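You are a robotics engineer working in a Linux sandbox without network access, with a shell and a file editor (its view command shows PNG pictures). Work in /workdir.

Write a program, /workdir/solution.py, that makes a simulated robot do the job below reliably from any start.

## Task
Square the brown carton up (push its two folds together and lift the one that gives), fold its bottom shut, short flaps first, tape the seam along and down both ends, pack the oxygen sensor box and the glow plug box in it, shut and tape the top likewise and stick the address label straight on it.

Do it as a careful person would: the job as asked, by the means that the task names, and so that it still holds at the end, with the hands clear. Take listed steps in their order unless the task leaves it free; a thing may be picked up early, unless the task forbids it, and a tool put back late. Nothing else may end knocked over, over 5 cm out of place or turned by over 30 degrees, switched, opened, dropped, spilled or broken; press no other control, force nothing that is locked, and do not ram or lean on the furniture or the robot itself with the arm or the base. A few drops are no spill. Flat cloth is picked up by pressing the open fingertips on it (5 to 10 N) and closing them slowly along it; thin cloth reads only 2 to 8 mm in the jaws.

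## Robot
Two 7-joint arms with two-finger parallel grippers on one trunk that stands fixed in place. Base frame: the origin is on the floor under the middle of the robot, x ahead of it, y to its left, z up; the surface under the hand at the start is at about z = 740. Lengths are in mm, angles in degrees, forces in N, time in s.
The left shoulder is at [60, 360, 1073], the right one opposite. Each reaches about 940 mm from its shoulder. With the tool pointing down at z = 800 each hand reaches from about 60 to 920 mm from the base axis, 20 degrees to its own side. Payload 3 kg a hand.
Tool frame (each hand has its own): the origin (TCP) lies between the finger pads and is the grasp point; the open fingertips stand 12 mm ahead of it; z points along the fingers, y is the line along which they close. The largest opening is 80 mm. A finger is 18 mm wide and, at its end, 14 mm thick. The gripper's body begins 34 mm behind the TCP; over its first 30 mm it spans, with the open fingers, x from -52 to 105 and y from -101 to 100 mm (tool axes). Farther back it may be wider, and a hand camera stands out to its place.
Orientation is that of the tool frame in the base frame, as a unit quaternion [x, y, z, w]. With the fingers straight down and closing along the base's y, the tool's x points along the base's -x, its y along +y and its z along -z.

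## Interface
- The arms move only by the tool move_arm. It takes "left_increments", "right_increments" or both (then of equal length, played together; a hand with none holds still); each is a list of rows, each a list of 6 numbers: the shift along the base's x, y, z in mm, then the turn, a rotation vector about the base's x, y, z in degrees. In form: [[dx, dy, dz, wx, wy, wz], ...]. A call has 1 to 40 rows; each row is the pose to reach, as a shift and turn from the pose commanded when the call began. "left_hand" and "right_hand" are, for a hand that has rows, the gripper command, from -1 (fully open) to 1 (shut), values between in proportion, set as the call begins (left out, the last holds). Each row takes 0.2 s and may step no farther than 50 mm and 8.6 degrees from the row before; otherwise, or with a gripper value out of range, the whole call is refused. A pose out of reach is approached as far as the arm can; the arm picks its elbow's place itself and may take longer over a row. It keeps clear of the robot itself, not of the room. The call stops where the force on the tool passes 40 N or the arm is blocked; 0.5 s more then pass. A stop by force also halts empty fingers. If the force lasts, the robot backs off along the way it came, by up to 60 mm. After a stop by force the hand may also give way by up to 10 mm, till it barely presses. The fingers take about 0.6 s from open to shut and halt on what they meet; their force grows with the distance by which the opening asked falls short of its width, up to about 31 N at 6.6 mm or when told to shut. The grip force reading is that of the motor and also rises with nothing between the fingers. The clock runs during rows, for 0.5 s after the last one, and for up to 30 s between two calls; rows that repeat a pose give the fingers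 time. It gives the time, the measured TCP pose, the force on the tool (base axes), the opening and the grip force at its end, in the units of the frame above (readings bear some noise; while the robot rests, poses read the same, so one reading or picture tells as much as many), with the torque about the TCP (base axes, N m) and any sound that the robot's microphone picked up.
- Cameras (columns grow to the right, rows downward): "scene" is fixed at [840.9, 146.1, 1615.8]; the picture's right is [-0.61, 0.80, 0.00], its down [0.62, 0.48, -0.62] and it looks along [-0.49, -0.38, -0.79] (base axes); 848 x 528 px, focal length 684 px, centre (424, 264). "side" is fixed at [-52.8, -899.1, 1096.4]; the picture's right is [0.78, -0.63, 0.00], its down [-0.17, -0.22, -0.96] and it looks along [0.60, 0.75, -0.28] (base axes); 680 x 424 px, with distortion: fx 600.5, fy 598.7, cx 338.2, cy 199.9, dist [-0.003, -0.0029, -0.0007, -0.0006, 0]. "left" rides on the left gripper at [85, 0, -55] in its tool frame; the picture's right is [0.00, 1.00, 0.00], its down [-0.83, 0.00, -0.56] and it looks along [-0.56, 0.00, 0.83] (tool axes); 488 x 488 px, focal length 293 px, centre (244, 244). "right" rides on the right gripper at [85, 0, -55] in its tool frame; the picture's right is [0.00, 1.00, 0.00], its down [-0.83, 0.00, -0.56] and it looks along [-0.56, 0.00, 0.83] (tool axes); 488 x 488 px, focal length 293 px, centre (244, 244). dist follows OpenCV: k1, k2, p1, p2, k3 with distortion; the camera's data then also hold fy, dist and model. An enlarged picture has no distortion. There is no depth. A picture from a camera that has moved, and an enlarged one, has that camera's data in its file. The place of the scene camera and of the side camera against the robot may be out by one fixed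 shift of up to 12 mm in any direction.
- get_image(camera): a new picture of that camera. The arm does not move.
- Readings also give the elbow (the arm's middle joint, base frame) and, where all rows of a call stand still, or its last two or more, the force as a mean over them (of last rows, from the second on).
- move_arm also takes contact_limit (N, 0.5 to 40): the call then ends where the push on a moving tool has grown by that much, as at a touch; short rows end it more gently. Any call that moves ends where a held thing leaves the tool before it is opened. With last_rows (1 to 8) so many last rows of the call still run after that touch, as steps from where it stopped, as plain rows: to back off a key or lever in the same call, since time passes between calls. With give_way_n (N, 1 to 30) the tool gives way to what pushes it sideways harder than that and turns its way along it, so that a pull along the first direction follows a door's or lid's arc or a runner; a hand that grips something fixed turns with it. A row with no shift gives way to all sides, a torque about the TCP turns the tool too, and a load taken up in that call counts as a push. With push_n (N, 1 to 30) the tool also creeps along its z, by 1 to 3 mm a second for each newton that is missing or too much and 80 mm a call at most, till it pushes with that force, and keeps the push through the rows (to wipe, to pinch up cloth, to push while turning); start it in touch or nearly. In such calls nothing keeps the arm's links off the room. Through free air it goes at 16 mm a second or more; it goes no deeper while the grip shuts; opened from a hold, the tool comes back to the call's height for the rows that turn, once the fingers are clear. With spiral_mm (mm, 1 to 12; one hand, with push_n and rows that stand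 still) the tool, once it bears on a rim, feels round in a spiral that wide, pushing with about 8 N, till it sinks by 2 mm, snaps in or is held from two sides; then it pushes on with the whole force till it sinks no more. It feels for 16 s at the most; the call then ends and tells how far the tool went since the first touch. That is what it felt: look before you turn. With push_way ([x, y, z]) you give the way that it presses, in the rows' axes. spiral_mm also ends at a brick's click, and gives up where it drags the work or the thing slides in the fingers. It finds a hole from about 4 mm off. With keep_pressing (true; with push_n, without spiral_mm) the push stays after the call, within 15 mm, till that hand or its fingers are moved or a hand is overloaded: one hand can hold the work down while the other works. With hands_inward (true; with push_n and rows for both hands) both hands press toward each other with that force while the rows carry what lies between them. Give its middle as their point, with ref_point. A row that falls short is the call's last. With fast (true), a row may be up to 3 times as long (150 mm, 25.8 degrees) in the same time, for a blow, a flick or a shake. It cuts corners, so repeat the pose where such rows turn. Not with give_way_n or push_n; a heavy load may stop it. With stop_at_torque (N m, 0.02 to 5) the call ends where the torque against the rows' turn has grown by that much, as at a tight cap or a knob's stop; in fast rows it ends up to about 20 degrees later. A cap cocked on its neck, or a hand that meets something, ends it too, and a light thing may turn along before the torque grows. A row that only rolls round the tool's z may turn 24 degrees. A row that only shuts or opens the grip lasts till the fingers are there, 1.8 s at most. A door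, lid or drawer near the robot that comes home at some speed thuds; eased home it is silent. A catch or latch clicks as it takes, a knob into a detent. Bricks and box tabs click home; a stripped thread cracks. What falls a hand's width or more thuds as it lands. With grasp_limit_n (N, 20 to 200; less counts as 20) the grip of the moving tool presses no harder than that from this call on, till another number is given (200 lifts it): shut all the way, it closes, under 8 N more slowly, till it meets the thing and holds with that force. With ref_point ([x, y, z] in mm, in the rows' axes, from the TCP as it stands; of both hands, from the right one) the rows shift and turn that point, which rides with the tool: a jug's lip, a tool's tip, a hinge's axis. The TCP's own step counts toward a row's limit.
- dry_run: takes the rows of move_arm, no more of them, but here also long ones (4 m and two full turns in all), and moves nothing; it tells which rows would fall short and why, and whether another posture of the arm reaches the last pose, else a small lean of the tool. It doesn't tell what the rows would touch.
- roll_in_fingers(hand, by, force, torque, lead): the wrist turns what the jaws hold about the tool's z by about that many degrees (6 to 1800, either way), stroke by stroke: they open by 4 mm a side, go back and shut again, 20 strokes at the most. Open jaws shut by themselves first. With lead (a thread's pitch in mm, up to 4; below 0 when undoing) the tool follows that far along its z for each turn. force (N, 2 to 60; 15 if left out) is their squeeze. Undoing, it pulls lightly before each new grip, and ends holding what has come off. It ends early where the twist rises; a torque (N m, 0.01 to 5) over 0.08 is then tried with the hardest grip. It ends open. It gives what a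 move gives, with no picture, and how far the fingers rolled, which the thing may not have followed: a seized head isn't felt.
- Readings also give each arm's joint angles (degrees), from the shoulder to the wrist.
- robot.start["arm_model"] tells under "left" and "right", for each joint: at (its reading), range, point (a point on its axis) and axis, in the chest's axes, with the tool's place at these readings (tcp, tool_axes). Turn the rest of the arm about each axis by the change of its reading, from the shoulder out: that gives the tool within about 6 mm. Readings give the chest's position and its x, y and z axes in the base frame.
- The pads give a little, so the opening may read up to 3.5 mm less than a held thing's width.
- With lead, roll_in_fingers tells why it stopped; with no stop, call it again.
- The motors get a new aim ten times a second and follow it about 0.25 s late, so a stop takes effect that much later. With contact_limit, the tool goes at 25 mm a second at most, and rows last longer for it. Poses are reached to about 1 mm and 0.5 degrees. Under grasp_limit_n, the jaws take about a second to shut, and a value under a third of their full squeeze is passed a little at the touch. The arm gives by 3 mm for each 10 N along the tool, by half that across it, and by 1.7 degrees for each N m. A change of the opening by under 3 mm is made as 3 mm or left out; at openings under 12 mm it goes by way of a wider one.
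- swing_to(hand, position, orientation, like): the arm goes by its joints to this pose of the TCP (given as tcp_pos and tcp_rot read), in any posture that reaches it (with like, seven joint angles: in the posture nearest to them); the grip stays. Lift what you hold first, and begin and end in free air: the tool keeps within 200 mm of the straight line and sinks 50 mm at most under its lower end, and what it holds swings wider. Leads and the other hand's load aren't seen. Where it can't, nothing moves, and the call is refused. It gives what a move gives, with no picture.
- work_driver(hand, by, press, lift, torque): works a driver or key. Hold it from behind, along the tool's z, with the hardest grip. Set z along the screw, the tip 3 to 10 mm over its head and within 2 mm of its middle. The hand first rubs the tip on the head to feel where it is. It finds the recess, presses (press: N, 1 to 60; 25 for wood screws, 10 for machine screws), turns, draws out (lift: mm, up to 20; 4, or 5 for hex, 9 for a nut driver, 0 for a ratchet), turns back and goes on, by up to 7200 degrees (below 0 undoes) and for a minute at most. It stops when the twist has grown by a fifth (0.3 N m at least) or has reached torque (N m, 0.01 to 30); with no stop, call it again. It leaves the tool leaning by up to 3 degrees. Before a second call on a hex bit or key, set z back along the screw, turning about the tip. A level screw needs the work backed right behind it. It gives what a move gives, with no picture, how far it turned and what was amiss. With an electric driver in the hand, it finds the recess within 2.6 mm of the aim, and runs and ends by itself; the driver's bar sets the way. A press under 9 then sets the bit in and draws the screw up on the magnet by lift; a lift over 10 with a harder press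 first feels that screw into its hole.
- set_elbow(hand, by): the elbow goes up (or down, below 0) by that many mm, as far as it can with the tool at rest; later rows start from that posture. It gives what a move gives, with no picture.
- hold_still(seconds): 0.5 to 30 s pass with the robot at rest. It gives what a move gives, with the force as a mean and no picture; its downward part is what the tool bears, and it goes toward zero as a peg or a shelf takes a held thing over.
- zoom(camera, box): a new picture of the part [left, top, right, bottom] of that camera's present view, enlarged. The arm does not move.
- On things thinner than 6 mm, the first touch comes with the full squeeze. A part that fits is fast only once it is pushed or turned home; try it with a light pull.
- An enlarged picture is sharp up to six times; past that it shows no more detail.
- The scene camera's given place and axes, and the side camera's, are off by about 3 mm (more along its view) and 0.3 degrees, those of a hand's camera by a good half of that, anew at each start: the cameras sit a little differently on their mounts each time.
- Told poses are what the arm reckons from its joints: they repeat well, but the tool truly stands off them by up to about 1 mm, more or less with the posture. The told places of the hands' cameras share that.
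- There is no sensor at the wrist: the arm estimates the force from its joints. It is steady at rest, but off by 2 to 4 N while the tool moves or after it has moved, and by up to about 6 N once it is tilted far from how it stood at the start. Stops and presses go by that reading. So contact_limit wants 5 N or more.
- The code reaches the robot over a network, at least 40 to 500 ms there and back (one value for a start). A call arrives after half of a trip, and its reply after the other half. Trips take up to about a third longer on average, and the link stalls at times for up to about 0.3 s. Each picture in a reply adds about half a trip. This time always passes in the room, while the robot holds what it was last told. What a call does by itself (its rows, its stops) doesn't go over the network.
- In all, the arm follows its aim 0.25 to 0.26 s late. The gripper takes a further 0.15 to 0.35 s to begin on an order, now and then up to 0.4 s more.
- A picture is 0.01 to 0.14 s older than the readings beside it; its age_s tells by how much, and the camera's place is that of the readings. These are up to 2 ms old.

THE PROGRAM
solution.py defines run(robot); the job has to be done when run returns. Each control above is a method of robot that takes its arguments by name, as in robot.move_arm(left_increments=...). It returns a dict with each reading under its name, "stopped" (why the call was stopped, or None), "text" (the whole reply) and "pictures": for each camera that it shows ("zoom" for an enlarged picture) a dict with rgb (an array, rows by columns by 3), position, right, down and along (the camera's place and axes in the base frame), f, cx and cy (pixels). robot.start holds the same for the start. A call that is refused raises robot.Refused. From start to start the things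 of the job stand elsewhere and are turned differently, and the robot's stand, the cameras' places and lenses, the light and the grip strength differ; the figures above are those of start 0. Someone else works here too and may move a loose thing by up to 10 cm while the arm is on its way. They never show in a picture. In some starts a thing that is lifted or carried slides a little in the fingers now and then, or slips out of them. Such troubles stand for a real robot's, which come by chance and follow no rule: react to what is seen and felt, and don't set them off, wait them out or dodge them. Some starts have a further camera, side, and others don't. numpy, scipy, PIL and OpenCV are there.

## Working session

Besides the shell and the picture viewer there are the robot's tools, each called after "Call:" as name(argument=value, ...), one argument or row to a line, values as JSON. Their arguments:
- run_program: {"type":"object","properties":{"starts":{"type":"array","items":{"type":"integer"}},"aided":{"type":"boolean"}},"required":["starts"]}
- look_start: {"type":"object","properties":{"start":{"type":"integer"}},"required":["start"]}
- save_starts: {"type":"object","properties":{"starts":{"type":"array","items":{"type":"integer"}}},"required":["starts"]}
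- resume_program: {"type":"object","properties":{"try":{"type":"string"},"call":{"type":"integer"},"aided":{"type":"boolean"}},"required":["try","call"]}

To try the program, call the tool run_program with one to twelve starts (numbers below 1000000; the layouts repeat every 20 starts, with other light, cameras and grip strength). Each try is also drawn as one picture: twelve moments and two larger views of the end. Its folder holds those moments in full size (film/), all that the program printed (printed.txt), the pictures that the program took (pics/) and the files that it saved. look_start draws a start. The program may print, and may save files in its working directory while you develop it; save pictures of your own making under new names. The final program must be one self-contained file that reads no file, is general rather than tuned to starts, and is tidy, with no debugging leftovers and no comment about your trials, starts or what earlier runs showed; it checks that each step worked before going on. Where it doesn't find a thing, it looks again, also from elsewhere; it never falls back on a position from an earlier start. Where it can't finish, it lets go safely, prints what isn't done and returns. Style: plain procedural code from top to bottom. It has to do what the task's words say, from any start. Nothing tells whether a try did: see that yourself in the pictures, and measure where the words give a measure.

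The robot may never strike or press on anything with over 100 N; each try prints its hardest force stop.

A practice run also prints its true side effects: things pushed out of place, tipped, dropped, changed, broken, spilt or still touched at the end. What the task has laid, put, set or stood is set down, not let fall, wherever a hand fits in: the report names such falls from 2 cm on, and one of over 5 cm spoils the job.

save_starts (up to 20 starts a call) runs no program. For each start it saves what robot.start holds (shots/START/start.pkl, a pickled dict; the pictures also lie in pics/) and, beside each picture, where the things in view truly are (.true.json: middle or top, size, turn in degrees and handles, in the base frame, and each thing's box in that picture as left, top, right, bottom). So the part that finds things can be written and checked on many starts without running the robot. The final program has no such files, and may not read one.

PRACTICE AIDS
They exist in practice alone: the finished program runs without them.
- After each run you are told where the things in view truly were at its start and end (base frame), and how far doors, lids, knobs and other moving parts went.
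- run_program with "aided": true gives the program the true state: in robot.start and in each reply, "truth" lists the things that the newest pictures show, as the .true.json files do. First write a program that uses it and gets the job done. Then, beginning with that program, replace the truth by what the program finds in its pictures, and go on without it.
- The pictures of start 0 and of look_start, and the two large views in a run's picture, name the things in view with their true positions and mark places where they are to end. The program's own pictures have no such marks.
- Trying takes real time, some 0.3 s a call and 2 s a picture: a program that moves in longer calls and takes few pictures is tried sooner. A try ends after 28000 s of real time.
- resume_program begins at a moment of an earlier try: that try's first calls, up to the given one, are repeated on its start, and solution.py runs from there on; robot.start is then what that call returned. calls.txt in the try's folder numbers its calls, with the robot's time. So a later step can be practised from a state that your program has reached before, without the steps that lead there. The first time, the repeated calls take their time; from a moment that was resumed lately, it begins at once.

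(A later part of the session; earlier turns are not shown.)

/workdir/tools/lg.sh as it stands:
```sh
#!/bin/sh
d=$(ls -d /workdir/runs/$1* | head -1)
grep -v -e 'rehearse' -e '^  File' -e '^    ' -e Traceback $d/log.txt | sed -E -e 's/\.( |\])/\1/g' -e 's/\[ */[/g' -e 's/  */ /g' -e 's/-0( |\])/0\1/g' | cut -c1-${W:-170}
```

Call:
run_program(
  starts=[22,25,30,32,33,35,36,37,38],
  aided=true,
)

```text
start 22: the program ran to its end; ended at 1159 s after 497 calls; force stops 0; side effects: none; picture: runs/106_start22/film.png
truly, at the start (base frame, mm): brown carton middle [369.0, -219.0, 742.0], turned -80.0 degrees; oxygen sensor box middle [352.0, -4.0, 760.0], turned 86.0 degrees; brown carton inside top [325.0, -227.0, 828.0], turned -80.0 degrees; glow plug box middle [427.0, 153.0, 757.0], turned -64.0 degrees; address label middle [543.0, -56.0, 815.0], turned -74.0 degrees; brown carton back top flap middle [489.0, -371.0, 752.0], turned to 0.0 degrees (shut 90.0, open 0.0); label feeder middle [568.0, -49.0, 777.0], turned -74.0 degrees; brown carton right top flap middle [491.0, -407.0, 745.0], turned to -0.0 degrees (shut 90.0, open 0.0); brown carton back wall middle [397.0, -387.0, 752.0], turned to 178.0 degrees (shut 90.0, open 0.0); brown carton right wall middle [403.0, -422.0, 745.0], turned to 2.0 degrees (shut 90.0, open 0.0); brown carton back bottom flap middle [304.0, -402.0, 752.0], turned to 0.0 degrees (shut 90.0, open 0.0); brown carton right bottom flap middle [314.0, -436.0, 745.0], turned to -0.0 degrees (shut 90.0, open 0.0); brown carton front top flap middle [461.0, -204.0, 742.0], turned to 0.0 degrees (shut 90.0, open 0.0); brown carton left top flap middle [452.0, -170.0, 749.0], turned to 0.0 degrees (shut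 90.0, open 0.0); brown carton left wall middle [363.0, -185.0, 749.0], turned to 2.0 degrees (shut 90.0, open 0.0); leaflet middle [778.0, -243.0, 873.0], turned -90.0 degrees
truly, at the end (base frame, mm): brown carton middle [403.0, -218.0, 792.0], turned 44.0 degrees; oxygen sensor box middle [468.0, -287.0, 764.0], turned 134.0 degrees; brown carton inside top [463.0, -280.0, 748.0], turned 44.0 degrees; glow plug box middle [458.0, -276.0, 801.0], turned 133.0 degrees; address label middle [493.0, -308.0, 845.0], turned -46.0 degrees; brown carton back top flap middle [492.0, -312.0, 843.0], turned to 90.6 degrees (shut 90.0, open 0.0); brown carton left top flap middle [406.0, -336.0, 834.0], turned to 97.0 degrees (shut 90.0, open 0.0); brown carton back wall middle [522.0, -344.0, 792.0], turned to 89.9 degrees (shut 90.0, open 0.0)
truly, parts that move: brown carton back top flap turns from 90 (shut) to 0 (open) degrees: 0 at the start, -12.1 to 90.7 on the way, 90.6 at the end; brown carton right top flap turns from 90 (shut) to 0 (open) degrees: -0 at the start, -0.3 to 170.6 on the way, 95.6 at the end; brown carton back wall turns from 90 (shut) to 0 (open) degrees: 178 at the start, 45 to 178 on the way, 89.9 at the end; brown carton right wall turns from 90 (shut) to 0 (open) degrees: 2 at the start, 2 to 135 on the way, 90.1 at the end; brown carton back bottom flap turns from 90 (shut) to 0 (open) degrees: 0 at the start, -12.9 to 90.6 on the way, 90.2 at the end; brown carton right bottom flap turns from 90 (shut) to 0 (open) degrees: -0 at the start, -0 to 172 on the way, 93 at the end; brown carton front top flap turns from 90 (shut) to 0 (open) degrees: 0 at the start, -12.2 to 90.6 on the way, 90.6 at the end; brown carton left top flap turns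 from 90 (shut) to 0 (open) degrees: 0 at the start, 0 to 172 on the way, 97 at the end
DONE to 18 call 494 MB 379 cpu 191

start 25: the program ran to its end; ended at 1307 s after 493 calls; force stops 0; side effects: none; picture: runs/106_start25/film.png
truly, at the start (base frame, mm): brown carton middle [447.0, -182.0, 742.0], turned -97.0 degrees; oxygen sensor box middle [285.0, 34.0, 760.0], turned 179.0 degrees; brown carton inside top [402.0, -176.0, 828.0], turned -97.0 degrees; glow plug box middle [319.0, 108.0, 757.0], turned -166.0 degrees; address label middle [485.0, 40.0, 815.0], turned -90.0 degrees; label feeder middle [511.0, 40.0, 777.0], turned -90.0 degrees; brown carton back wall middle [425.0, -350.0, 752.0], turned to 178.0 degrees (shut 90.0, open 0.0); brown carton back top flap middle [519.0, -362.0, 752.0], turned to 0.0 degrees (shut 90.0, open 0.0); brown carton front top flap middle [540.0, -193.0, 742.0], turned to 0.0 degrees (shut 90.0, open 0.0); brown carton left wall middle [451.0, -147.0, 749.0], turned to 2.0 degrees (shut 90.0, open 0.0); brown carton left top flap middle [540.0, -158.0, 749.0], turned to 0.0 degrees (shut 90.0, open 0.0); brown carton right wall middle [421.0, -385.0, 745.0], turned to 2.0 degrees (shut 90.0, open 0.0); brown carton right top flap middle [510.0, -396.0, 745.0], turned to -0.0 degrees (shut 90.0, open 0.0); brown carton back bottom flap middle [332.0, -338.0, 752.0], turned to 0.0 degrees (shut 90.0, open 0.0); brown carton front bottom flap middle [354.0, -170.0, 742.0], turned to 0.0 degrees (shut 90.0, open 0.0); brown carton left bottom flap middle [362.0, -135.0, 749.0], turned to 0.0 degrees (shut 90.0, open 0.0)
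truly, at the end (base frame, mm): brown carton middle [451.0, -174.0, 792.0], turned 35.0 degrees; oxygen sensor box middle [498.0, -238.0, 764.0], turned -54.0 degrees; brown carton inside top [501.0, -245.0, 748.0], turned 35.0 degrees; glow plug box middle [505.0, -248.0, 801.0], turned 125.0 degrees; address label middle [531.0, -275.0, 845.0], turned -55.0 degrees; brown carton back top flap middle [528.0, -279.0, 843.0], turned to 90.5 degrees (shut 90.0, open 0.0); brown carton left top flap middle [437.0, -289.0, 833.0], turned to 98.4 degrees (shut 90.0, open 0.0)
truly, parts that move: brown carton back wall turns from 90 (shut) to 0 (open) degrees: 178 at the start, 45 to 178 on the way, 91.1 at the end; brown carton back top flap turns from 90 (shut) to 0 (open) degrees: 0 at the start, -12.2 to 90.6 on the way, 90.5 at the end; brown carton front top flap turns from 90 (shut) to 0 (open) degrees: 0 at the start, -11.7 to 90.6 on the way, 90.6 at the end; brown carton left wall turns from 90 (shut) to 0 (open) degrees: 2 at the start, 2 to 135 on the way, 88.9 at the end; brown carton left top flap turns from 90 (shut) to 0 (open) degrees: 0 at the start, 0 to 172 on the way, 98.4 at the end; brown carton right wall turns from 90 (shut) to 0 (open) degrees: 2 at the start, 2 to 135 on the way, 88.9 at the end; brown carton right top flap turns from 90 (shut) to 0 (open) degrees: -0 at the start, -0.2 to 172 on the way, 98.1 at the end; brown carton back bottom flap turns from 90 (shut) to 0 (open) degrees: 0 at the start, -12.2 to 90.7 on the way, 90.1 at the end
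DONE to 18 call 493 MB 379 cpu 211

start 30: the program ran to its end; ended at 1244 s after 505 calls; force stops 0; side effects: none; picture: runs/106_start30/film.png
truly, at the start (base frame, mm): brown carton middle [447.0, -186.0, 742.0], turned -67.0 degrees; oxygen sensor box middle [509.0, 26.0, 760.0], turned -41.0 degrees; brown carton inside top [406.0, -203.0, 828.0], turned -67.0 degrees; glow plug box middle [555.0, 184.0, 757.0], turned -22.0 degrees; address label middle [698.0, -22.0, 815.0], turned -112.0 degrees; brown carton back wall middle [515.0, -342.0, 752.0], turned to 178.0 degrees (shut 90.0, open 0.0); brown carton right wall middle [529.0, -374.0, 745.0], turned to 2.0 degrees (shut 90.0, open 0.0); brown carton back bottom flap middle [429.0, -379.0, 752.0], turned to 0.0 degrees (shut 90.0, open 0.0); brown carton back top flap middle [601.0, -304.0, 752.0], turned to 0.0 degrees (shut 90.0, open 0.0); brown carton right bottom flap middle [446.0, -410.0, 745.0], turned to -0.0 degrees (shut 90.0, open 0.0); brown carton right top flap middle [611.0, -338.0, 745.0], turned to -0.0 degrees (shut 90.0, open 0.0); brown carton front bottom flap middle [361.0, -223.0, 742.0], turned to 0.0 degrees (shut 90.0, open 0.0); brown carton left wall middle [433.0, -154.0, 749.0], turned to 2.0 degrees (shut 90.0, open 0.0); brown carton left top flap middle [516.0, -118.0, 749.0], turned to 0.0 degrees (shut 90.0, open 0.0); label feeder middle [722.0, -32.0, 777.0], turned -112.0 degrees; brown carton front top flap middle [534.0, -148.0, 742.0], turned to 0.0 degrees (shut 90.0, open 0.0)
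truly, at the end (base frame, mm): brown carton middle [480.0, -159.0, 792.0], turned 34.0 degrees; oxygen sensor box middle [533.0, -237.0, 764.0], turned -55.0 degrees; brown carton inside top [529.0, -231.0, 748.0], turned 34.0 degrees; glow plug box middle [531.0, -236.0, 801.0], turned -56.0 degrees; address label middle [557.0, -262.0, 845.0], turned -56.0 degrees; brown carton left top flap middle [463.0, -275.0, 833.0], turned to 97.7 degrees (shut 90.0, open 0.0); brown carton back top flap middle [554.0, -267.0, 843.0], turned to 90.6 degrees (shut 90.0, open 0.0)
truly, parts that move: brown carton back wall turns from 90 (shut) to 0 (open) degrees: 178 at the start, 45 to 178 on the way, 90.4 at the end; brown carton right wall turns from 90 (shut) to 0 (open) degrees: 2 at the start, 2 to 135 on the way, 89.6 at the end; brown carton back bottom flap turns from 90 (shut) to 0 (open) degrees: 0 at the start, -12.3 to 90.7 on the way, 90.2 at the end; brown carton back top flap turns from 90 (shut) to 0 (open) degrees: 0 at the start, -12 to 90.7 on the way, 90.6 at the end; brown carton right bottom flap turns from 90 (shut) to 0 (open) degrees: -0 at the start, -0 to 172 on the way, 93.5 at the end; brown carton right top flap turns from 90 (shut) to 0 (open) degrees: -0 at the start, -0 to 172 on the way, 97.4 at the end; brown carton front bottom flap turns from 90 (shut) to 0 (open) degrees: 0 at the start, -12.7 to 90.7 on the way, 90.2 at the end; brown carton left wall turns from 90 (shut) to 0 (open) degrees: 2 at the start, 2 to 135 on the way, 89.6 at the end
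DONE to 18 call 505 MB 379 cpu 204

start 32: the program ran to its end; ended at 1500 s after 583 calls; force stops 0; side effects: none; picture: runs/106_start32/film.png
truly, at the start (base frame, mm): brown carton middle [376.0, -256.0, 742.0], turned -83.0 degrees; oxygen sensor box middle [313.0, -9.0, 760.0], turned -40.0 degrees; brown carton inside top [332.0, -262.0, 828.0], turned -83.0 degrees; glow plug box middle [445.0, 139.0, 757.0], turned -141.0 degrees; address label middle [548.0, -33.0, 815.0], turned -74.0 degrees; label feeder middle [573.0, -26.0, 777.0], turned -74.0 degrees; brown carton back top flap middle [489.0, -414.0, 752.0], turned to 0.0 degrees (shut 90.0, open 0.0); brown carton right top flap middle [489.0, -449.0, 745.0], turned to -0.0 degrees (shut 90.0, open 0.0); brown carton back wall middle [396.0, -425.0, 752.0], turned to 178.0 degrees (shut 90.0, open 0.0); brown carton right wall middle [400.0, -460.0, 745.0], turned to 2.0 degrees (shut 90.0, open 0.0); leaflet middle [776.0, -371.0, 873.0], turned -90.0 degrees; brown carton left top flap middle [461.0, -211.0, 749.0], turned to 0.0 degrees (shut 90.0, open 0.0); brown carton front top flap middle [469.0, -245.0, 742.0], turned to 0.0 degrees (shut 90.0, open 0.0); brown carton left wall middle [372.0, -222.0, 749.0], turned to 2.0 degrees (shut 90.0, open 0.0); brown carton back bottom flap middle [303.0, -436.0, 752.0], turned to 0.0 degrees (shut 90.0, open 0.0); brown carton right bottom flap middle [311.0, -471.0, 745.0], turned to -0.0 degrees (shut 90.0, open 0.0)
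truly, at the end (base frame, mm): brown carton middle [421.0, -213.0, 792.0], turned 39.0 degrees; oxygen sensor box middle [480.0, -288.0, 764.0], turned -51.0 degrees; brown carton inside top [476.0, -280.0, 748.0], turned 39.0 degrees; glow plug box middle [472.0, -275.0, 801.0], turned 129.0 degrees; address label middle [503.0, -307.0, 844.0], turned -50.0 degrees; brown carton back top flap middle [504.0, -314.0, 843.0], turned to 90.7 degrees (shut 90.0, open 0.0); brown carton left top flap middle [415.0, -330.0, 833.0], turned to 98.2 degrees (shut 90.0, open 0.0); brown carton back wall middle [531.0, -347.0, 792.0], turned to 90.1 degrees (shut 90.0, open 0.0)
truly, parts that move: brown carton back top flap turns from 90 (shut) to 0 (open) degrees: 0 at the start, -11.5 to 90.7 on the way, 90.7 at the end; brown carton right top flap turns from 90 (shut) to 0 (open) degrees: -0 at the start, -0 to 171.5 on the way, 97.6 at the end; brown carton back wall turns from 90 (shut) to 0 (open) degrees: 178 at the start, 45 to 178 on the way, 90.1 at the end; brown carton right wall turns from 90 (shut) to 0 (open) degrees: 2 at the start, 2 to 135 on the way, 89.9 at the end; brown carton left top flap turns from 90 (shut) to 0 (open) degrees: 0 at the start, 0 to 172 on the way, 98.2 at the end; brown carton front top flap turns from 90 (shut) to 0 (open) degrees: 0 at the start, -11.6 to 90.8 on the way, 90.7 at the end; brown carton left wall turns from 90 (shut) to 0 (open) degrees: 2 at the start, 2 to 135 on the way, 89.9 at the end; brown carton back bottom flap turns from 90 (shut) to 0 (open) degrees: 0 at the start, -11.9 to 90.8 on the way, 90.2 at the end
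DONE to 18 call 582 MB 379 cpu 234

start 33: the program ran to its end; ended at 1192 s after 510 calls; force stops 0; side effects: none; picture: runs/106_start33/film.png
truly, at the start (base frame, mm): brown carton middle [377.0, -180.0, 742.0], turned -91.0 degrees; oxygen sensor box middle [311.0, 43.0, 760.0], turned -88.0 degrees; brown carton inside top [332.0, -179.0, 828.0], turned -91.0 degrees; glow plug box middle [403.0, 194.0, 757.0], turned 64.0 degrees; address label middle [516.0, 165.0, 815.0], turned -99.0 degrees; label feeder middle [541.0, 161.0, 777.0], turned -99.0 degrees; brown carton front top flap middle [471.0, -181.0, 742.0], turned to 0.0 degrees (shut 90.0, open 0.0); brown carton left top flap middle [467.0, -146.0, 749.0], turned to 0.0 degrees (shut 90.0, open 0.0); brown carton back top flap middle [468.0, -351.0, 752.0], turned to 0.0 degrees (shut 90.0, open 0.0); brown carton right top flap middle [464.0, -386.0, 745.0], turned to -0.0 degrees (shut 90.0, open 0.0); brown carton left wall middle [377.0, -145.0, 749.0], turned to 2.0 degrees (shut 90.0, open 0.0); brown carton back wall middle [374.0, -350.0, 752.0], turned to 178.0 degrees (shut 90.0, open 0.0); brown carton right wall middle [374.0, -385.0, 745.0], turned to 2.0 degrees (shut 90.0, open 0.0); brown carton left bottom flap middle [287.0, -144.0, 749.0], turned to 0.0 degrees (shut 90.0, open 0.0); brown carton front bottom flap middle [283.0, -179.0, 742.0], turned to 0.0 degrees (shut 90.0, open 0.0); brown carton back bottom flap middle [280.0, -349.0, 752.0], turned to 0.0 degrees (shut 90.0, open 0.0)
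truly, at the end (base frame, mm): brown carton middle [484.0, -65.0, 792.0], turned 39.0 degrees; oxygen sensor box middle [549.0, -138.0, 764.0], turned -51.0 degrees; brown carton inside top [538.0, -133.0, 748.0], turned 39.0 degrees; glow plug box middle [545.0, -140.0, 801.0], turned 129.0 degrees; address label middle [569.0, -159.0, 845.0], turned -51.0 degrees; red tape gun middle [475.0, -627.0, 769.0], turned 19.0 degrees
truly, parts that move: brown carton front top flap turns from 90 (shut) to 0 (open) degrees: 0 at the start, -12 to 90.5 on the way, 90.4 at the end; brown carton left top flap turns from 90 (shut) to 0 (open) degrees: 0 at the start, 0 to 172 on the way, 96.3 at the end; brown carton back top flap turns from 90 (shut) to 0 (open) degrees: 0 at the start, -12.3 to 90.5 on the way, 90.4 at the end; brown carton right top flap turns from 90 (shut) to 0 (open) degrees: -0 at the start, -0 to 172 on the way, 96.5 at the end; brown carton left wall turns from 90 (shut) to 0 (open) degrees: 2 at the start, 2 to 135 on the way, 88.3 at the end; brown carton back wall turns from 90 (shut) to 0 (open) degrees: 178 at the start, 45 to 178 on the way, 91.7 at the end; brown carton right wall turns from 90 (shut) to 0 (open) degrees: 2 at the start, 2 to 135 on the way, 88.3 at the end; brown carton left bottom flap turns from 90 (shut) to 0 (open) degrees: 0 at the start, 0 to 172 on the way, 92.2 at the end
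DONE to 18 call 509 MB 379 cpu 248

start 35: the program ran to its end; ended at 1248 s after 516 calls; force stops 0; side effects: none; picture: runs/106_start35/film.png
truly, at the start (base frame, mm): brown carton middle [454.0, -128.0, 742.0], turned -111.0 degrees; oxygen sensor box middle [447.0, 225.0, 760.0], turned -96.0 degrees; brown carton inside top [412.0, -112.0, 828.0], turned -111.0 degrees; glow plug box middle [320.0, 209.0, 757.0], turned 68.0 degrees; address label middle [584.0, 118.0, 815.0], turned -62.0 degrees; leaflet middle [779.0, -188.0, 873.0], turned -93.0 degrees; brown carton back top flap middle [479.0, -321.0, 752.0], turned to 0.0 degrees (shut 90.0, open 0.0); brown carton front top flap middle [541.0, -163.0, 742.0], turned to 0.0 degrees (shut 90.0, open 0.0); brown carton right top flap middle [462.0, -352.0, 745.0], turned to -0.0 degrees (shut 90.0, open 0.0); brown carton left top flap middle [550.0, -128.0, 749.0], turned to 0.0 degrees (shut 90.0, open 0.0); red tape gun middle [546.0, -537.0, 769.0], turned 18.0 degrees; brown carton back wall middle [392.0, -286.0, 752.0], turned to 178.0 degrees (shut 90.0, open 0.0); label feeder middle [607.0, 130.0, 777.0], turned -62.0 degrees; brown carton right wall middle [379.0, -319.0, 745.0], turned to 2.0 degrees (shut 90.0, open 0.0); brown carton left wall middle [467.0, -95.0, 749.0], turned to 2.0 degrees (shut 90.0, open 0.0); brown carton back bottom flap middle [304.0, -252.0, 752.0], turned to 0.0 degrees (shut 90.0, open 0.0)
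truly, at the end (base frame, mm): brown carton middle [451.0, -55.0, 792.0], turned 44.0 degrees; oxygen sensor box middle [516.0, -122.0, 764.0], turned 133.0 degrees; brown carton inside top [511.0, -117.0, 748.0], turned 44.0 degrees; glow plug box middle [519.0, -122.0, 801.0], turned 132.0 degrees; address label middle [544.0, -146.0, 845.0], turned -46.0 degrees; red tape gun middle [548.0, -536.0, 769.0], turned 19.0 degrees
truly, parts that move: brown carton back top flap turns from 90 (shut) to 0 (open) degrees: 0 at the start, -12.6 to 90.6 on the way, 90.6 at the end; brown carton front top flap turns from 90 (shut) to 0 (open) degrees: 0 at the start, -12.6 to 90.6 on the way, 90.6 at the end; brown carton right top flap turns from 90 (shut) to 0 (open) degrees: -0 at the start, -0.2 to 172 on the way, 97.2 at the end; brown carton left top flap turns from 90 (shut) to 0 (open) degrees: 0 at the start, 0 to 172 on the way, 97.7 at the end; brown carton back wall turns from 90 (shut) to 0 (open) degrees: 178 at the start, 45 to 178 on the way, 90.9 at the end; brown carton right wall turns from 90 (shut) to 0 (open) degrees: 2 at the start, 2 to 135 on the way, 89.1 at the end; brown carton left wall turns from 90 (shut) to 0 (open) degrees: 2 at the start, 2 to 135 on the way, 89.1 at the end; brown carton back bottom flap turns from 90 (shut) to 0 (open) degrees: 0 at the start, -11.7 to 90.6 on the way, 90.1 at the end
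DONE to 18 call 506 MB 429 cpu 254

start 36: the program ran to its end; ended at 1077 s after 487 calls; force stops 0; side effects: none; picture: runs/106_start36/film.png
truly, at the start (base frame, mm): brown carton middle [421.0, -102.0, 742.0], turned -85.0 degrees; oxygen sensor box middle [357.0, 129.0, 760.0], turned -177.0 degrees; brown carton inside top [377.0, -106.0, 828.0], turned -85.0 degrees; glow plug box middle [296.0, 239.0, 757.0], turned 77.0 degrees; address label middle [485.0, 140.0, 815.0], turned -90.0 degrees; leaflet middle [769.0, -200.0, 873.0], turned -90.0 degrees; label feeder middle [511.0, 140.0, 777.0], turned -90.0 degrees; brown carton back top flap middle [531.0, -263.0, 752.0], turned to 0.0 degrees (shut 90.0, open 0.0); brown carton right top flap middle [530.0, -298.0, 745.0], turned to -0.0 degrees (shut 90.0, open 0.0); brown carton back wall middle [437.0, -271.0, 752.0], turned to 178.0 degrees (shut 90.0, open 0.0); brown carton front top flap middle [515.0, -93.0, 742.0], turned to 0.0 degrees (shut 90.0, open 0.0); brown carton right wall middle [440.0, -307.0, 745.0], turned to 2.0 degrees (shut 90.0, open 0.0); brown carton left top flap middle [507.0, -59.0, 749.0], turned to 0.0 degrees (shut 90.0, open 0.0); brown carton left wall middle [418.0, -67.0, 749.0], turned to 2.0 degrees (shut 90.0, open 0.0); brown carton back bottom flap middle [344.0, -280.0, 752.0], turned to 0.0 degrees (shut 90.0, open 0.0); brown carton right bottom flap middle [351.0, -315.0, 745.0], turned to -0.0 degrees (shut 90.0, open 0.0)
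truly, at the end (base frame, mm): brown carton middle [430.0, -103.0, 792.0], turned 52.0 degrees; oxygen sensor box middle [512.0, -161.0, 764.0], turned 143.0 degrees; brown carton inside top [498.0, -156.0, 748.0], turned 52.0 degrees; glow plug box middle [263.0, 295.0, 757.0], turned 78.0 degrees; address label middle [485.0, 140.0, 815.0], turned -90.0 degrees; brown carton right top flap middle [574.0, -58.0, 882.0], turned to 0.2 degrees (shut 90.0, open 0.0); brown carton front top flap middle [423.0, -97.0, 885.0], turned to -11.5 degrees (shut 90.0, open 0.0); brown carton back top flap middle [576.0, -212.0, 885.0], turned to -11.8 degrees (shut 90.0, open 0.0); brown carton left top flap middle [425.0, -251.0, 882.0], turned to 0.0 degrees (shut 90.0, open 0.0); brown carton right wall middle [575.0, -58.0, 792.0], turned to 88.6 degrees (shut 90.0, open 0.0)
truly, parts that move: brown carton back top flap turns from 90 (shut) to 0 (open) degrees: 0 at the start, -12.3 to 2 on the way, -11.8 at the end; brown carton right top flap turns from 90 (shut) to 0 (open) degrees: -0 at the start, -0 to 0.2 on the way, 0.2 at the end; brown carton back wall turns from 90 (shut) to 0 (open) degrees: 178 at the start, 45 to 178 on the way, 91.4 at the end; brown carton front top flap turns from 90 (shut) to 0 (open) degrees: 0 at the start, -11.9 to 1.7 on the way, -11.5 at the end; brown carton right wall turns from 90 (shut) to 0 (open) degrees: 2 at the start, 2 to 135 on the way, 88.6 at the end; brown carton left top flap turns from 90 (shut) to 0 (open) degrees: 0 at the start, 0 to 0 on the way, 0 at the end; brown carton left wall turns from 90 (shut) to 0 (open) degrees: 2 at the start, 2 to 135 on the way, 88.6 at the end; brown carton back bottom flap turns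 from 90 (shut) to 0 (open) degrees: 0 at the start, -11.9 to 90.6 on the way, 90.4 at the end
FAILED 11 pack the glow plug box Trouble(Trouble('the arms have no room for this'))

start 37: the program ran to its end; ended at 1084 s after 477 calls; force stops 5, the hardest at 57 N; side effects: order sensor is still touched; picture: runs/106_start37/film.png
truly, at the start (base frame, mm): oxygen sensor box middle [486.0, 51.0, 760.0], turned 7.0 degrees; brown carton inside top [483.0, -169.0, 828.0], turned -64.0 degrees; glow plug box middle [563.0, 216.0, 757.0], turned -93.0 degrees; address label middle [696.0, 103.0, 815.0], turned -75.0 degrees; brown carton back wall middle [598.0, -301.0, 752.0], turned to 178.0 degrees (shut 90.0, open 0.0); brown carton back bottom flap middle [514.0, -343.0, 752.0], turned to 0.0 degrees (shut 90.0, open 0.0); brown carton right wall middle [614.0, -333.0, 745.0], turned to 2.0 degrees (shut 90.0, open 0.0); brown carton right bottom flap middle [533.0, -372.0, 745.0], turned to -0.0 degrees (shut 90.0, open 0.0); brown carton back top flap middle [683.0, -260.0, 752.0], turned to 0.0 degrees (shut 90.0, open 0.0); brown carton right top flap middle [695.0, -293.0, 745.0], turned to -0.0 degrees (shut 90.0, open 0.0); label feeder middle [721.0, 110.0, 777.0], turned -75.0 degrees; brown carton front bottom flap middle [439.0, -190.0, 742.0], turned to 0.0 degrees (shut 90.0, open 0.0); brown carton left wall middle [508.0, -117.0, 749.0], turned to 2.0 degrees (shut 90.0, open 0.0); brown carton left bottom flap middle [427.0, -157.0, 749.0], turned to 0.0 degrees (shut 90.0, open 0.0); brown carton front top flap middle [607.0, -107.0, 742.0], turned to 0.0 degrees (shut 90.0, open 0.0); brown carton left top flap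 middle [588.0, -77.0, 749.0], turned to 0.0 degrees (shut 90.0, open 0.0)
truly, at the end (base frame, mm): brown carton middle [518.0, -65.0, 792.0], turned 39.0 degrees; oxygen sensor box middle [538.0, 50.0, 760.0], turned 11.0 degrees; brown carton inside top [573.0, -132.0, 748.0], turned 39.0 degrees; glow plug box middle [563.0, 216.0, 757.0], turned -93.0 degrees; address label middle [696.0, 103.0, 815.0], turned -75.0 degrees; brown carton front top flap middle [514.0, -59.0, 886.0], turned to -9.6 degrees (shut 90.0, open 0.0); brown carton front bottom flap middle [545.0, -98.0, 742.0], turned to 90.5 degrees (shut 90.0, open 0.0); brown carton right bottom flap middle [635.0, -82.0, 749.0], turned to 94.1 degrees (shut 90.0, open 0.0); brown carton right wall middle [668.0, -55.0, 792.0], turned to 89.4 degrees (shut 90.0, open 0.0); brown carton right top flap middle [668.0, -55.0, 882.0], turned to -0.0 degrees (shut 90.0, open 0.0); brown carton left bottom flap middle [512.0, -181.0, 749.0], turned to 93.9 degrees (shut 90.0, open 0.0); label feeder middle [721.0, 110.0, 777.0], turned -75.0 degrees; brown carton back bottom flap middle [602.0, -165.0, 742.0], turned to 90.5 degrees (shut 90.0, open 0.0); brown carton left wall middle [479.0, -209.0, 792.0], turned to 89.4 degrees (shut 90.0, open 0.0); brown carton back wall middle [629.0, -198.0, 792.0], turned to 90.6 degrees (shut 90.0, open 0.0); brown carton left top flap middle [479.0, -209.0, 882.0], turned to 0.1 degrees (shut 90.0, open 0.0)
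truly, parts that move: brown carton back wall turns from 90 (shut) to 0 (open) degrees: 178 at the start, 45 to 178 on the way, 90.6 at the end; brown carton back bottom flap turns from 90 (shut) to 0 (open) degrees: 0 at the start, -11.8 to 90.7 on the way, 90.5 at the end; brown carton right wall turns from 90 (shut) to 0 (open) degrees: 2 at the start, 2 to 135 on the way, 89.4 at the end; brown carton right bottom flap turns from 90 (shut) to 0 (open) degrees: -0 at the start, -0 to 172 on the way, 94.1 at the end; brown carton back top flap turns from 90 (shut) to 0 (open) degrees: 0 at the start, -11.8 to 1.7 on the way, -11.4 at the end; brown carton right top flap turns from 90 (shut) to 0 (open) degrees: -0 at the start, -0.1 to -0 on the way, -0 at the end; brown carton front bottom flap turns from 90 (shut) to 0 (open) degrees: 0 at the start, -11.5 to 90.6 on the way, 90.5 at the end; brown carton left wall turns from 90 (shut) to 0 (open) degrees: 2 at the start, 2 to 135 on the way, 89.4 at the end
FAILED 10 pack the oxygen sensor box Trouble(Trouble('the oxygen sensor box is not between the fingers'))

start 38: the program ran to its end; ended at 1322 s after 509 calls; force stops 0; side effects: none; picture: runs/106_start38/film.png
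truly, at the start (base frame, mm): oxygen sensor box middle [374.0, 71.0, 760.0], turned -9.0 degrees; brown carton inside top [376.0, -152.0, 828.0], turned -70.0 degrees; glow plug box middle [391.0, 190.0, 757.0], turned -175.0 degrees; address label middle [571.0, 81.0, 815.0], turned -101.0 degrees; label feeder middle [596.0, 76.0, 777.0], turned -101.0 degrees; brown carton back wall middle [476.0, -296.0, 752.0], turned to 178.0 degrees (shut 90.0, open 0.0); brown carton right wall middle [488.0, -329.0, 745.0], turned to 2.0 degrees (shut 90.0, open 0.0); brown carton back bottom flap middle [388.0, -328.0, 752.0], turned to 0.0 degrees (shut 90.0, open 0.0); brown carton back top flap middle [564.0, -264.0, 752.0], turned to 0.0 degrees (shut 90.0, open 0.0); brown carton right bottom flap middle [404.0, -360.0, 745.0], turned to -0.0 degrees (shut 90.0, open 0.0); brown carton right top flap middle [573.0, -298.0, 745.0], turned to -0.0 degrees (shut 90.0, open 0.0); brown carton front bottom flap middle [330.0, -169.0, 742.0], turned to 0.0 degrees (shut 90.0, open 0.0); brown carton left wall middle [406.0, -103.0, 749.0], turned to 2.0 degrees (shut 90.0, open 0.0); brown carton front top flap middle [506.0, -104.0, 742.0], turned to 0.0 degrees (shut 90.0, open 0.0); brown carton left bottom flap middle [321.0, -134.0, 749.0], turned to 0.0 degrees (shut 90.0, open 0.0); brown carton left top flap middle [490.0, -72.0, 749.0], turned to 0.0 degrees (shut 90.0, open 0.0)
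truly, at the end (base frame, mm): brown carton middle [498.0, -98.0, 792.0], turned 36.0 degrees; oxygen sensor box middle [555.0, -176.0, 764.0], turned -53.0 degrees; brown carton inside top [549.0, -168.0, 748.0], turned 36.0 degrees; glow plug box middle [556.0, -176.0, 801.0], turned 126.0 degrees; address label middle [579.0, -197.0, 845.0], turned -53.0 degrees; red tape gun middle [513.0, -548.0, 769.0], turned 8.0 degrees
truly, parts that move: brown carton back wall turns from 90 (shut) to 0 (open) degrees: 178 at the start, 45 to 178 on the way, 90.3 at the end; brown carton right wall turns from 90 (shut) to 0 (open) degrees: 2 at the start, 2 to 135 on the way, 89.7 at the end; brown carton back bottom flap turns from 90 (shut) to 0 (open) degrees: 0 at the start, -11.7 to 90.7 on the way, 90.2 at the end; brown carton back top flap turns from 90 (shut) to 0 (open) degrees: 0 at the start, -12.1 to 90.7 on the way, 90.6 at the end; brown carton right bottom flap turns from 90 (shut) to 0 (open) degrees: -0 at the start, -0 to 172 on the way, 93.8 at the end; brown carton right top flap turns from 90 (shut) to 0 (open) degrees: -0 at the start, -0.2 to 172 on the way, 97.6 at the end; brown carton front bottom flap turns from 90 (shut) to 0 (open) degrees: 0 at the start, -12.1 to 90.7 on the way, 90.2 at the end; brown carton left wall turns from 90 (shut) to 0 (open) degrees: 2 at the start, 2 to 135 on the way, 89.7 at the end
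DONE to 18 call 509 MB 379 cpu 227
```

```bash
cd /workdir; for s in 22 25 30 32 33 35 36 37 38; do echo "== $s"; W=400 tools/lg.sh 106_start$s | awk '/^STEP/{st=$2} /^note/&&!/direct room/&&!/note model/{print st": "$0}' | cut -c1-150; grep -c leant runs/106_start$s/log.txt; done
```

```text
== 22
6: note taped True
14: note taped True
18: note label [3.3 -41.2 -0.1] [493.0, -308.0, 845.0] -46.0 true front [403.0, -218.0, 792.0] yaw 44.0 tilt 90 mid [462.5 -281 792 ]
18: note the label lies 0 degrees off straight
0
== 25
6: note taped True
14: note taped True
18: note label [5 -41.3 -0.4] [531.0, -275.0, 845.0] -55.0 true front [451.0, -174.0, 792.0] yaw 35.0 tilt 90 mid [502 -244 792]
18: note the label lies 0 degrees off straight
0
== 30
6: note taped True
11: note MOVED #318 glow plug box [558.0, 182.0, 757.0] -22.0 -> [606.0, 157.0, 757.0] -22.0 0
11: note MOVED #319 glow plug box [606.0, 157.0, 757.0] -22.0 -> [627.0, 146.0, 757.0] -23.0 0
14: note taped True
18: note label [4 -41.5 -1.2] [557.0, -262.0, 845.0] -56.0 true front [480.0, -159.0, 792.0] yaw 34.0 tilt 90 mid [529 -230.5 792 ]
18: note the label lies 1 degrees off straight
0
== 32
6: note taped False
6: note trouble: stopped in row 6 (right hand): the held thing left the tool; the commanded pose is now the measured one
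6: note taped True
10: note MOVED #349 oxygen sensor box [313.0, -9.0, 760.0] -40.0 -> [269.0, 74.0, 760.0] -40.0 0
10: note trouble: the oxygen sensor box is not between the fingers
14: note taped True
18: note label [5.5 -38.9 0.4] [503.0, -307.0, 844.0] -50.0 true front [421.0, -213.0, 792.0] yaw 39.0 tilt 90 mid [476 -280 792]
18: note the label lies 0 degrees off straight
0
== 33
6: note taped True
14: note taped True
18: note label [4.7 -39.9 -0.1] [569.0, -159.0, 845.0] -51.0 true front [484.0, -65.0, 792.0] yaw 39.0 tilt 90 mid [540 -131.5 792 ]
18: note the label lies 0 degrees off straight
0
== 35
6: note taped True
14: note taped True
18: note label [2.6 -44.1 0.6] [544.0, -146.0, 845.0] -46.0 true front [451.0, -55.0, 792.0] yaw 44.0 tilt 90 mid [511.5 -117 792 ]
18: note the label lies 1 degrees off straight
0
== 36
6: note trouble: stopped in row 5 (right hand): the held thing left the tool; the commanded pose is now the measured one
6: note taped True
11: note MOVED #358 glow plug box [296.0, 239.0, 757.0] 77.0 -> [263.0, 295.0, 757.0] 78.0 0
11: note trouble: the glow plug box is not between the fingers
11: note trouble: the arms have no room for this
11: note trouble: the arms have no room for this
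11: note trouble: the arms have no room for this
11: note trouble: the arms have no room for this
11: note trouble: the arms have no room for this
11: note trouble: the arms have no room for this
0
== 37
1: note MOVED #38 oxygen sensor box [486.0, 51.0, 760.0] 7.0 -> [510.0, 47.0, 760.0] 7.0 0
1: note MOVED #39 oxygen sensor box [510.0, 47.0, 760.0] 7.0 -> [538.0, 41.0, 760.0] 7.0 0
1: note MOVED #45 oxygen sensor box [538.0, 46.0, 760.0] 9.0 -> [537.0, 53.0, 760.0] 11.0 0
6: note taped True
10: note trouble: stopped in row 7 (left hand): the force on the tool passed its limit at 57 N (the readings are from after the stop); the commanded p
10: note trouble: stopped in row 7 (left hand): the force on the tool passed its limit at 55 N (the readings are from after the stop); the commanded p
10: note trouble: stopped in row 7 (left hand): the force on the tool passed its limit at 40 N (the readings are from after the stop); the commanded p
10: note trouble: stopped in row 7 (left hand): the force on the tool passed its limit at 40 N (the readings are from after the stop); the commanded p
10: note trouble: stopped in row 2 (left hand): the force on the tool passed its limit at 46 N (the readings are from after the stop); the commanded p
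10: note trouble: the oxygen sensor box is not between the fingers
10: note trouble: the oxygen sensor box is not between the fingers
0
== 38
6: note taped True
14: note taped True
18: note label [6 -41.3 0.2] [579.0, -197.0, 845.0] -53.0 true front [498.0, -98.0, 792.0] yaw 36.0 tilt 90 mid [549.5 -168 792 ]
18: note the label lies 0 degrees off straight
2
```

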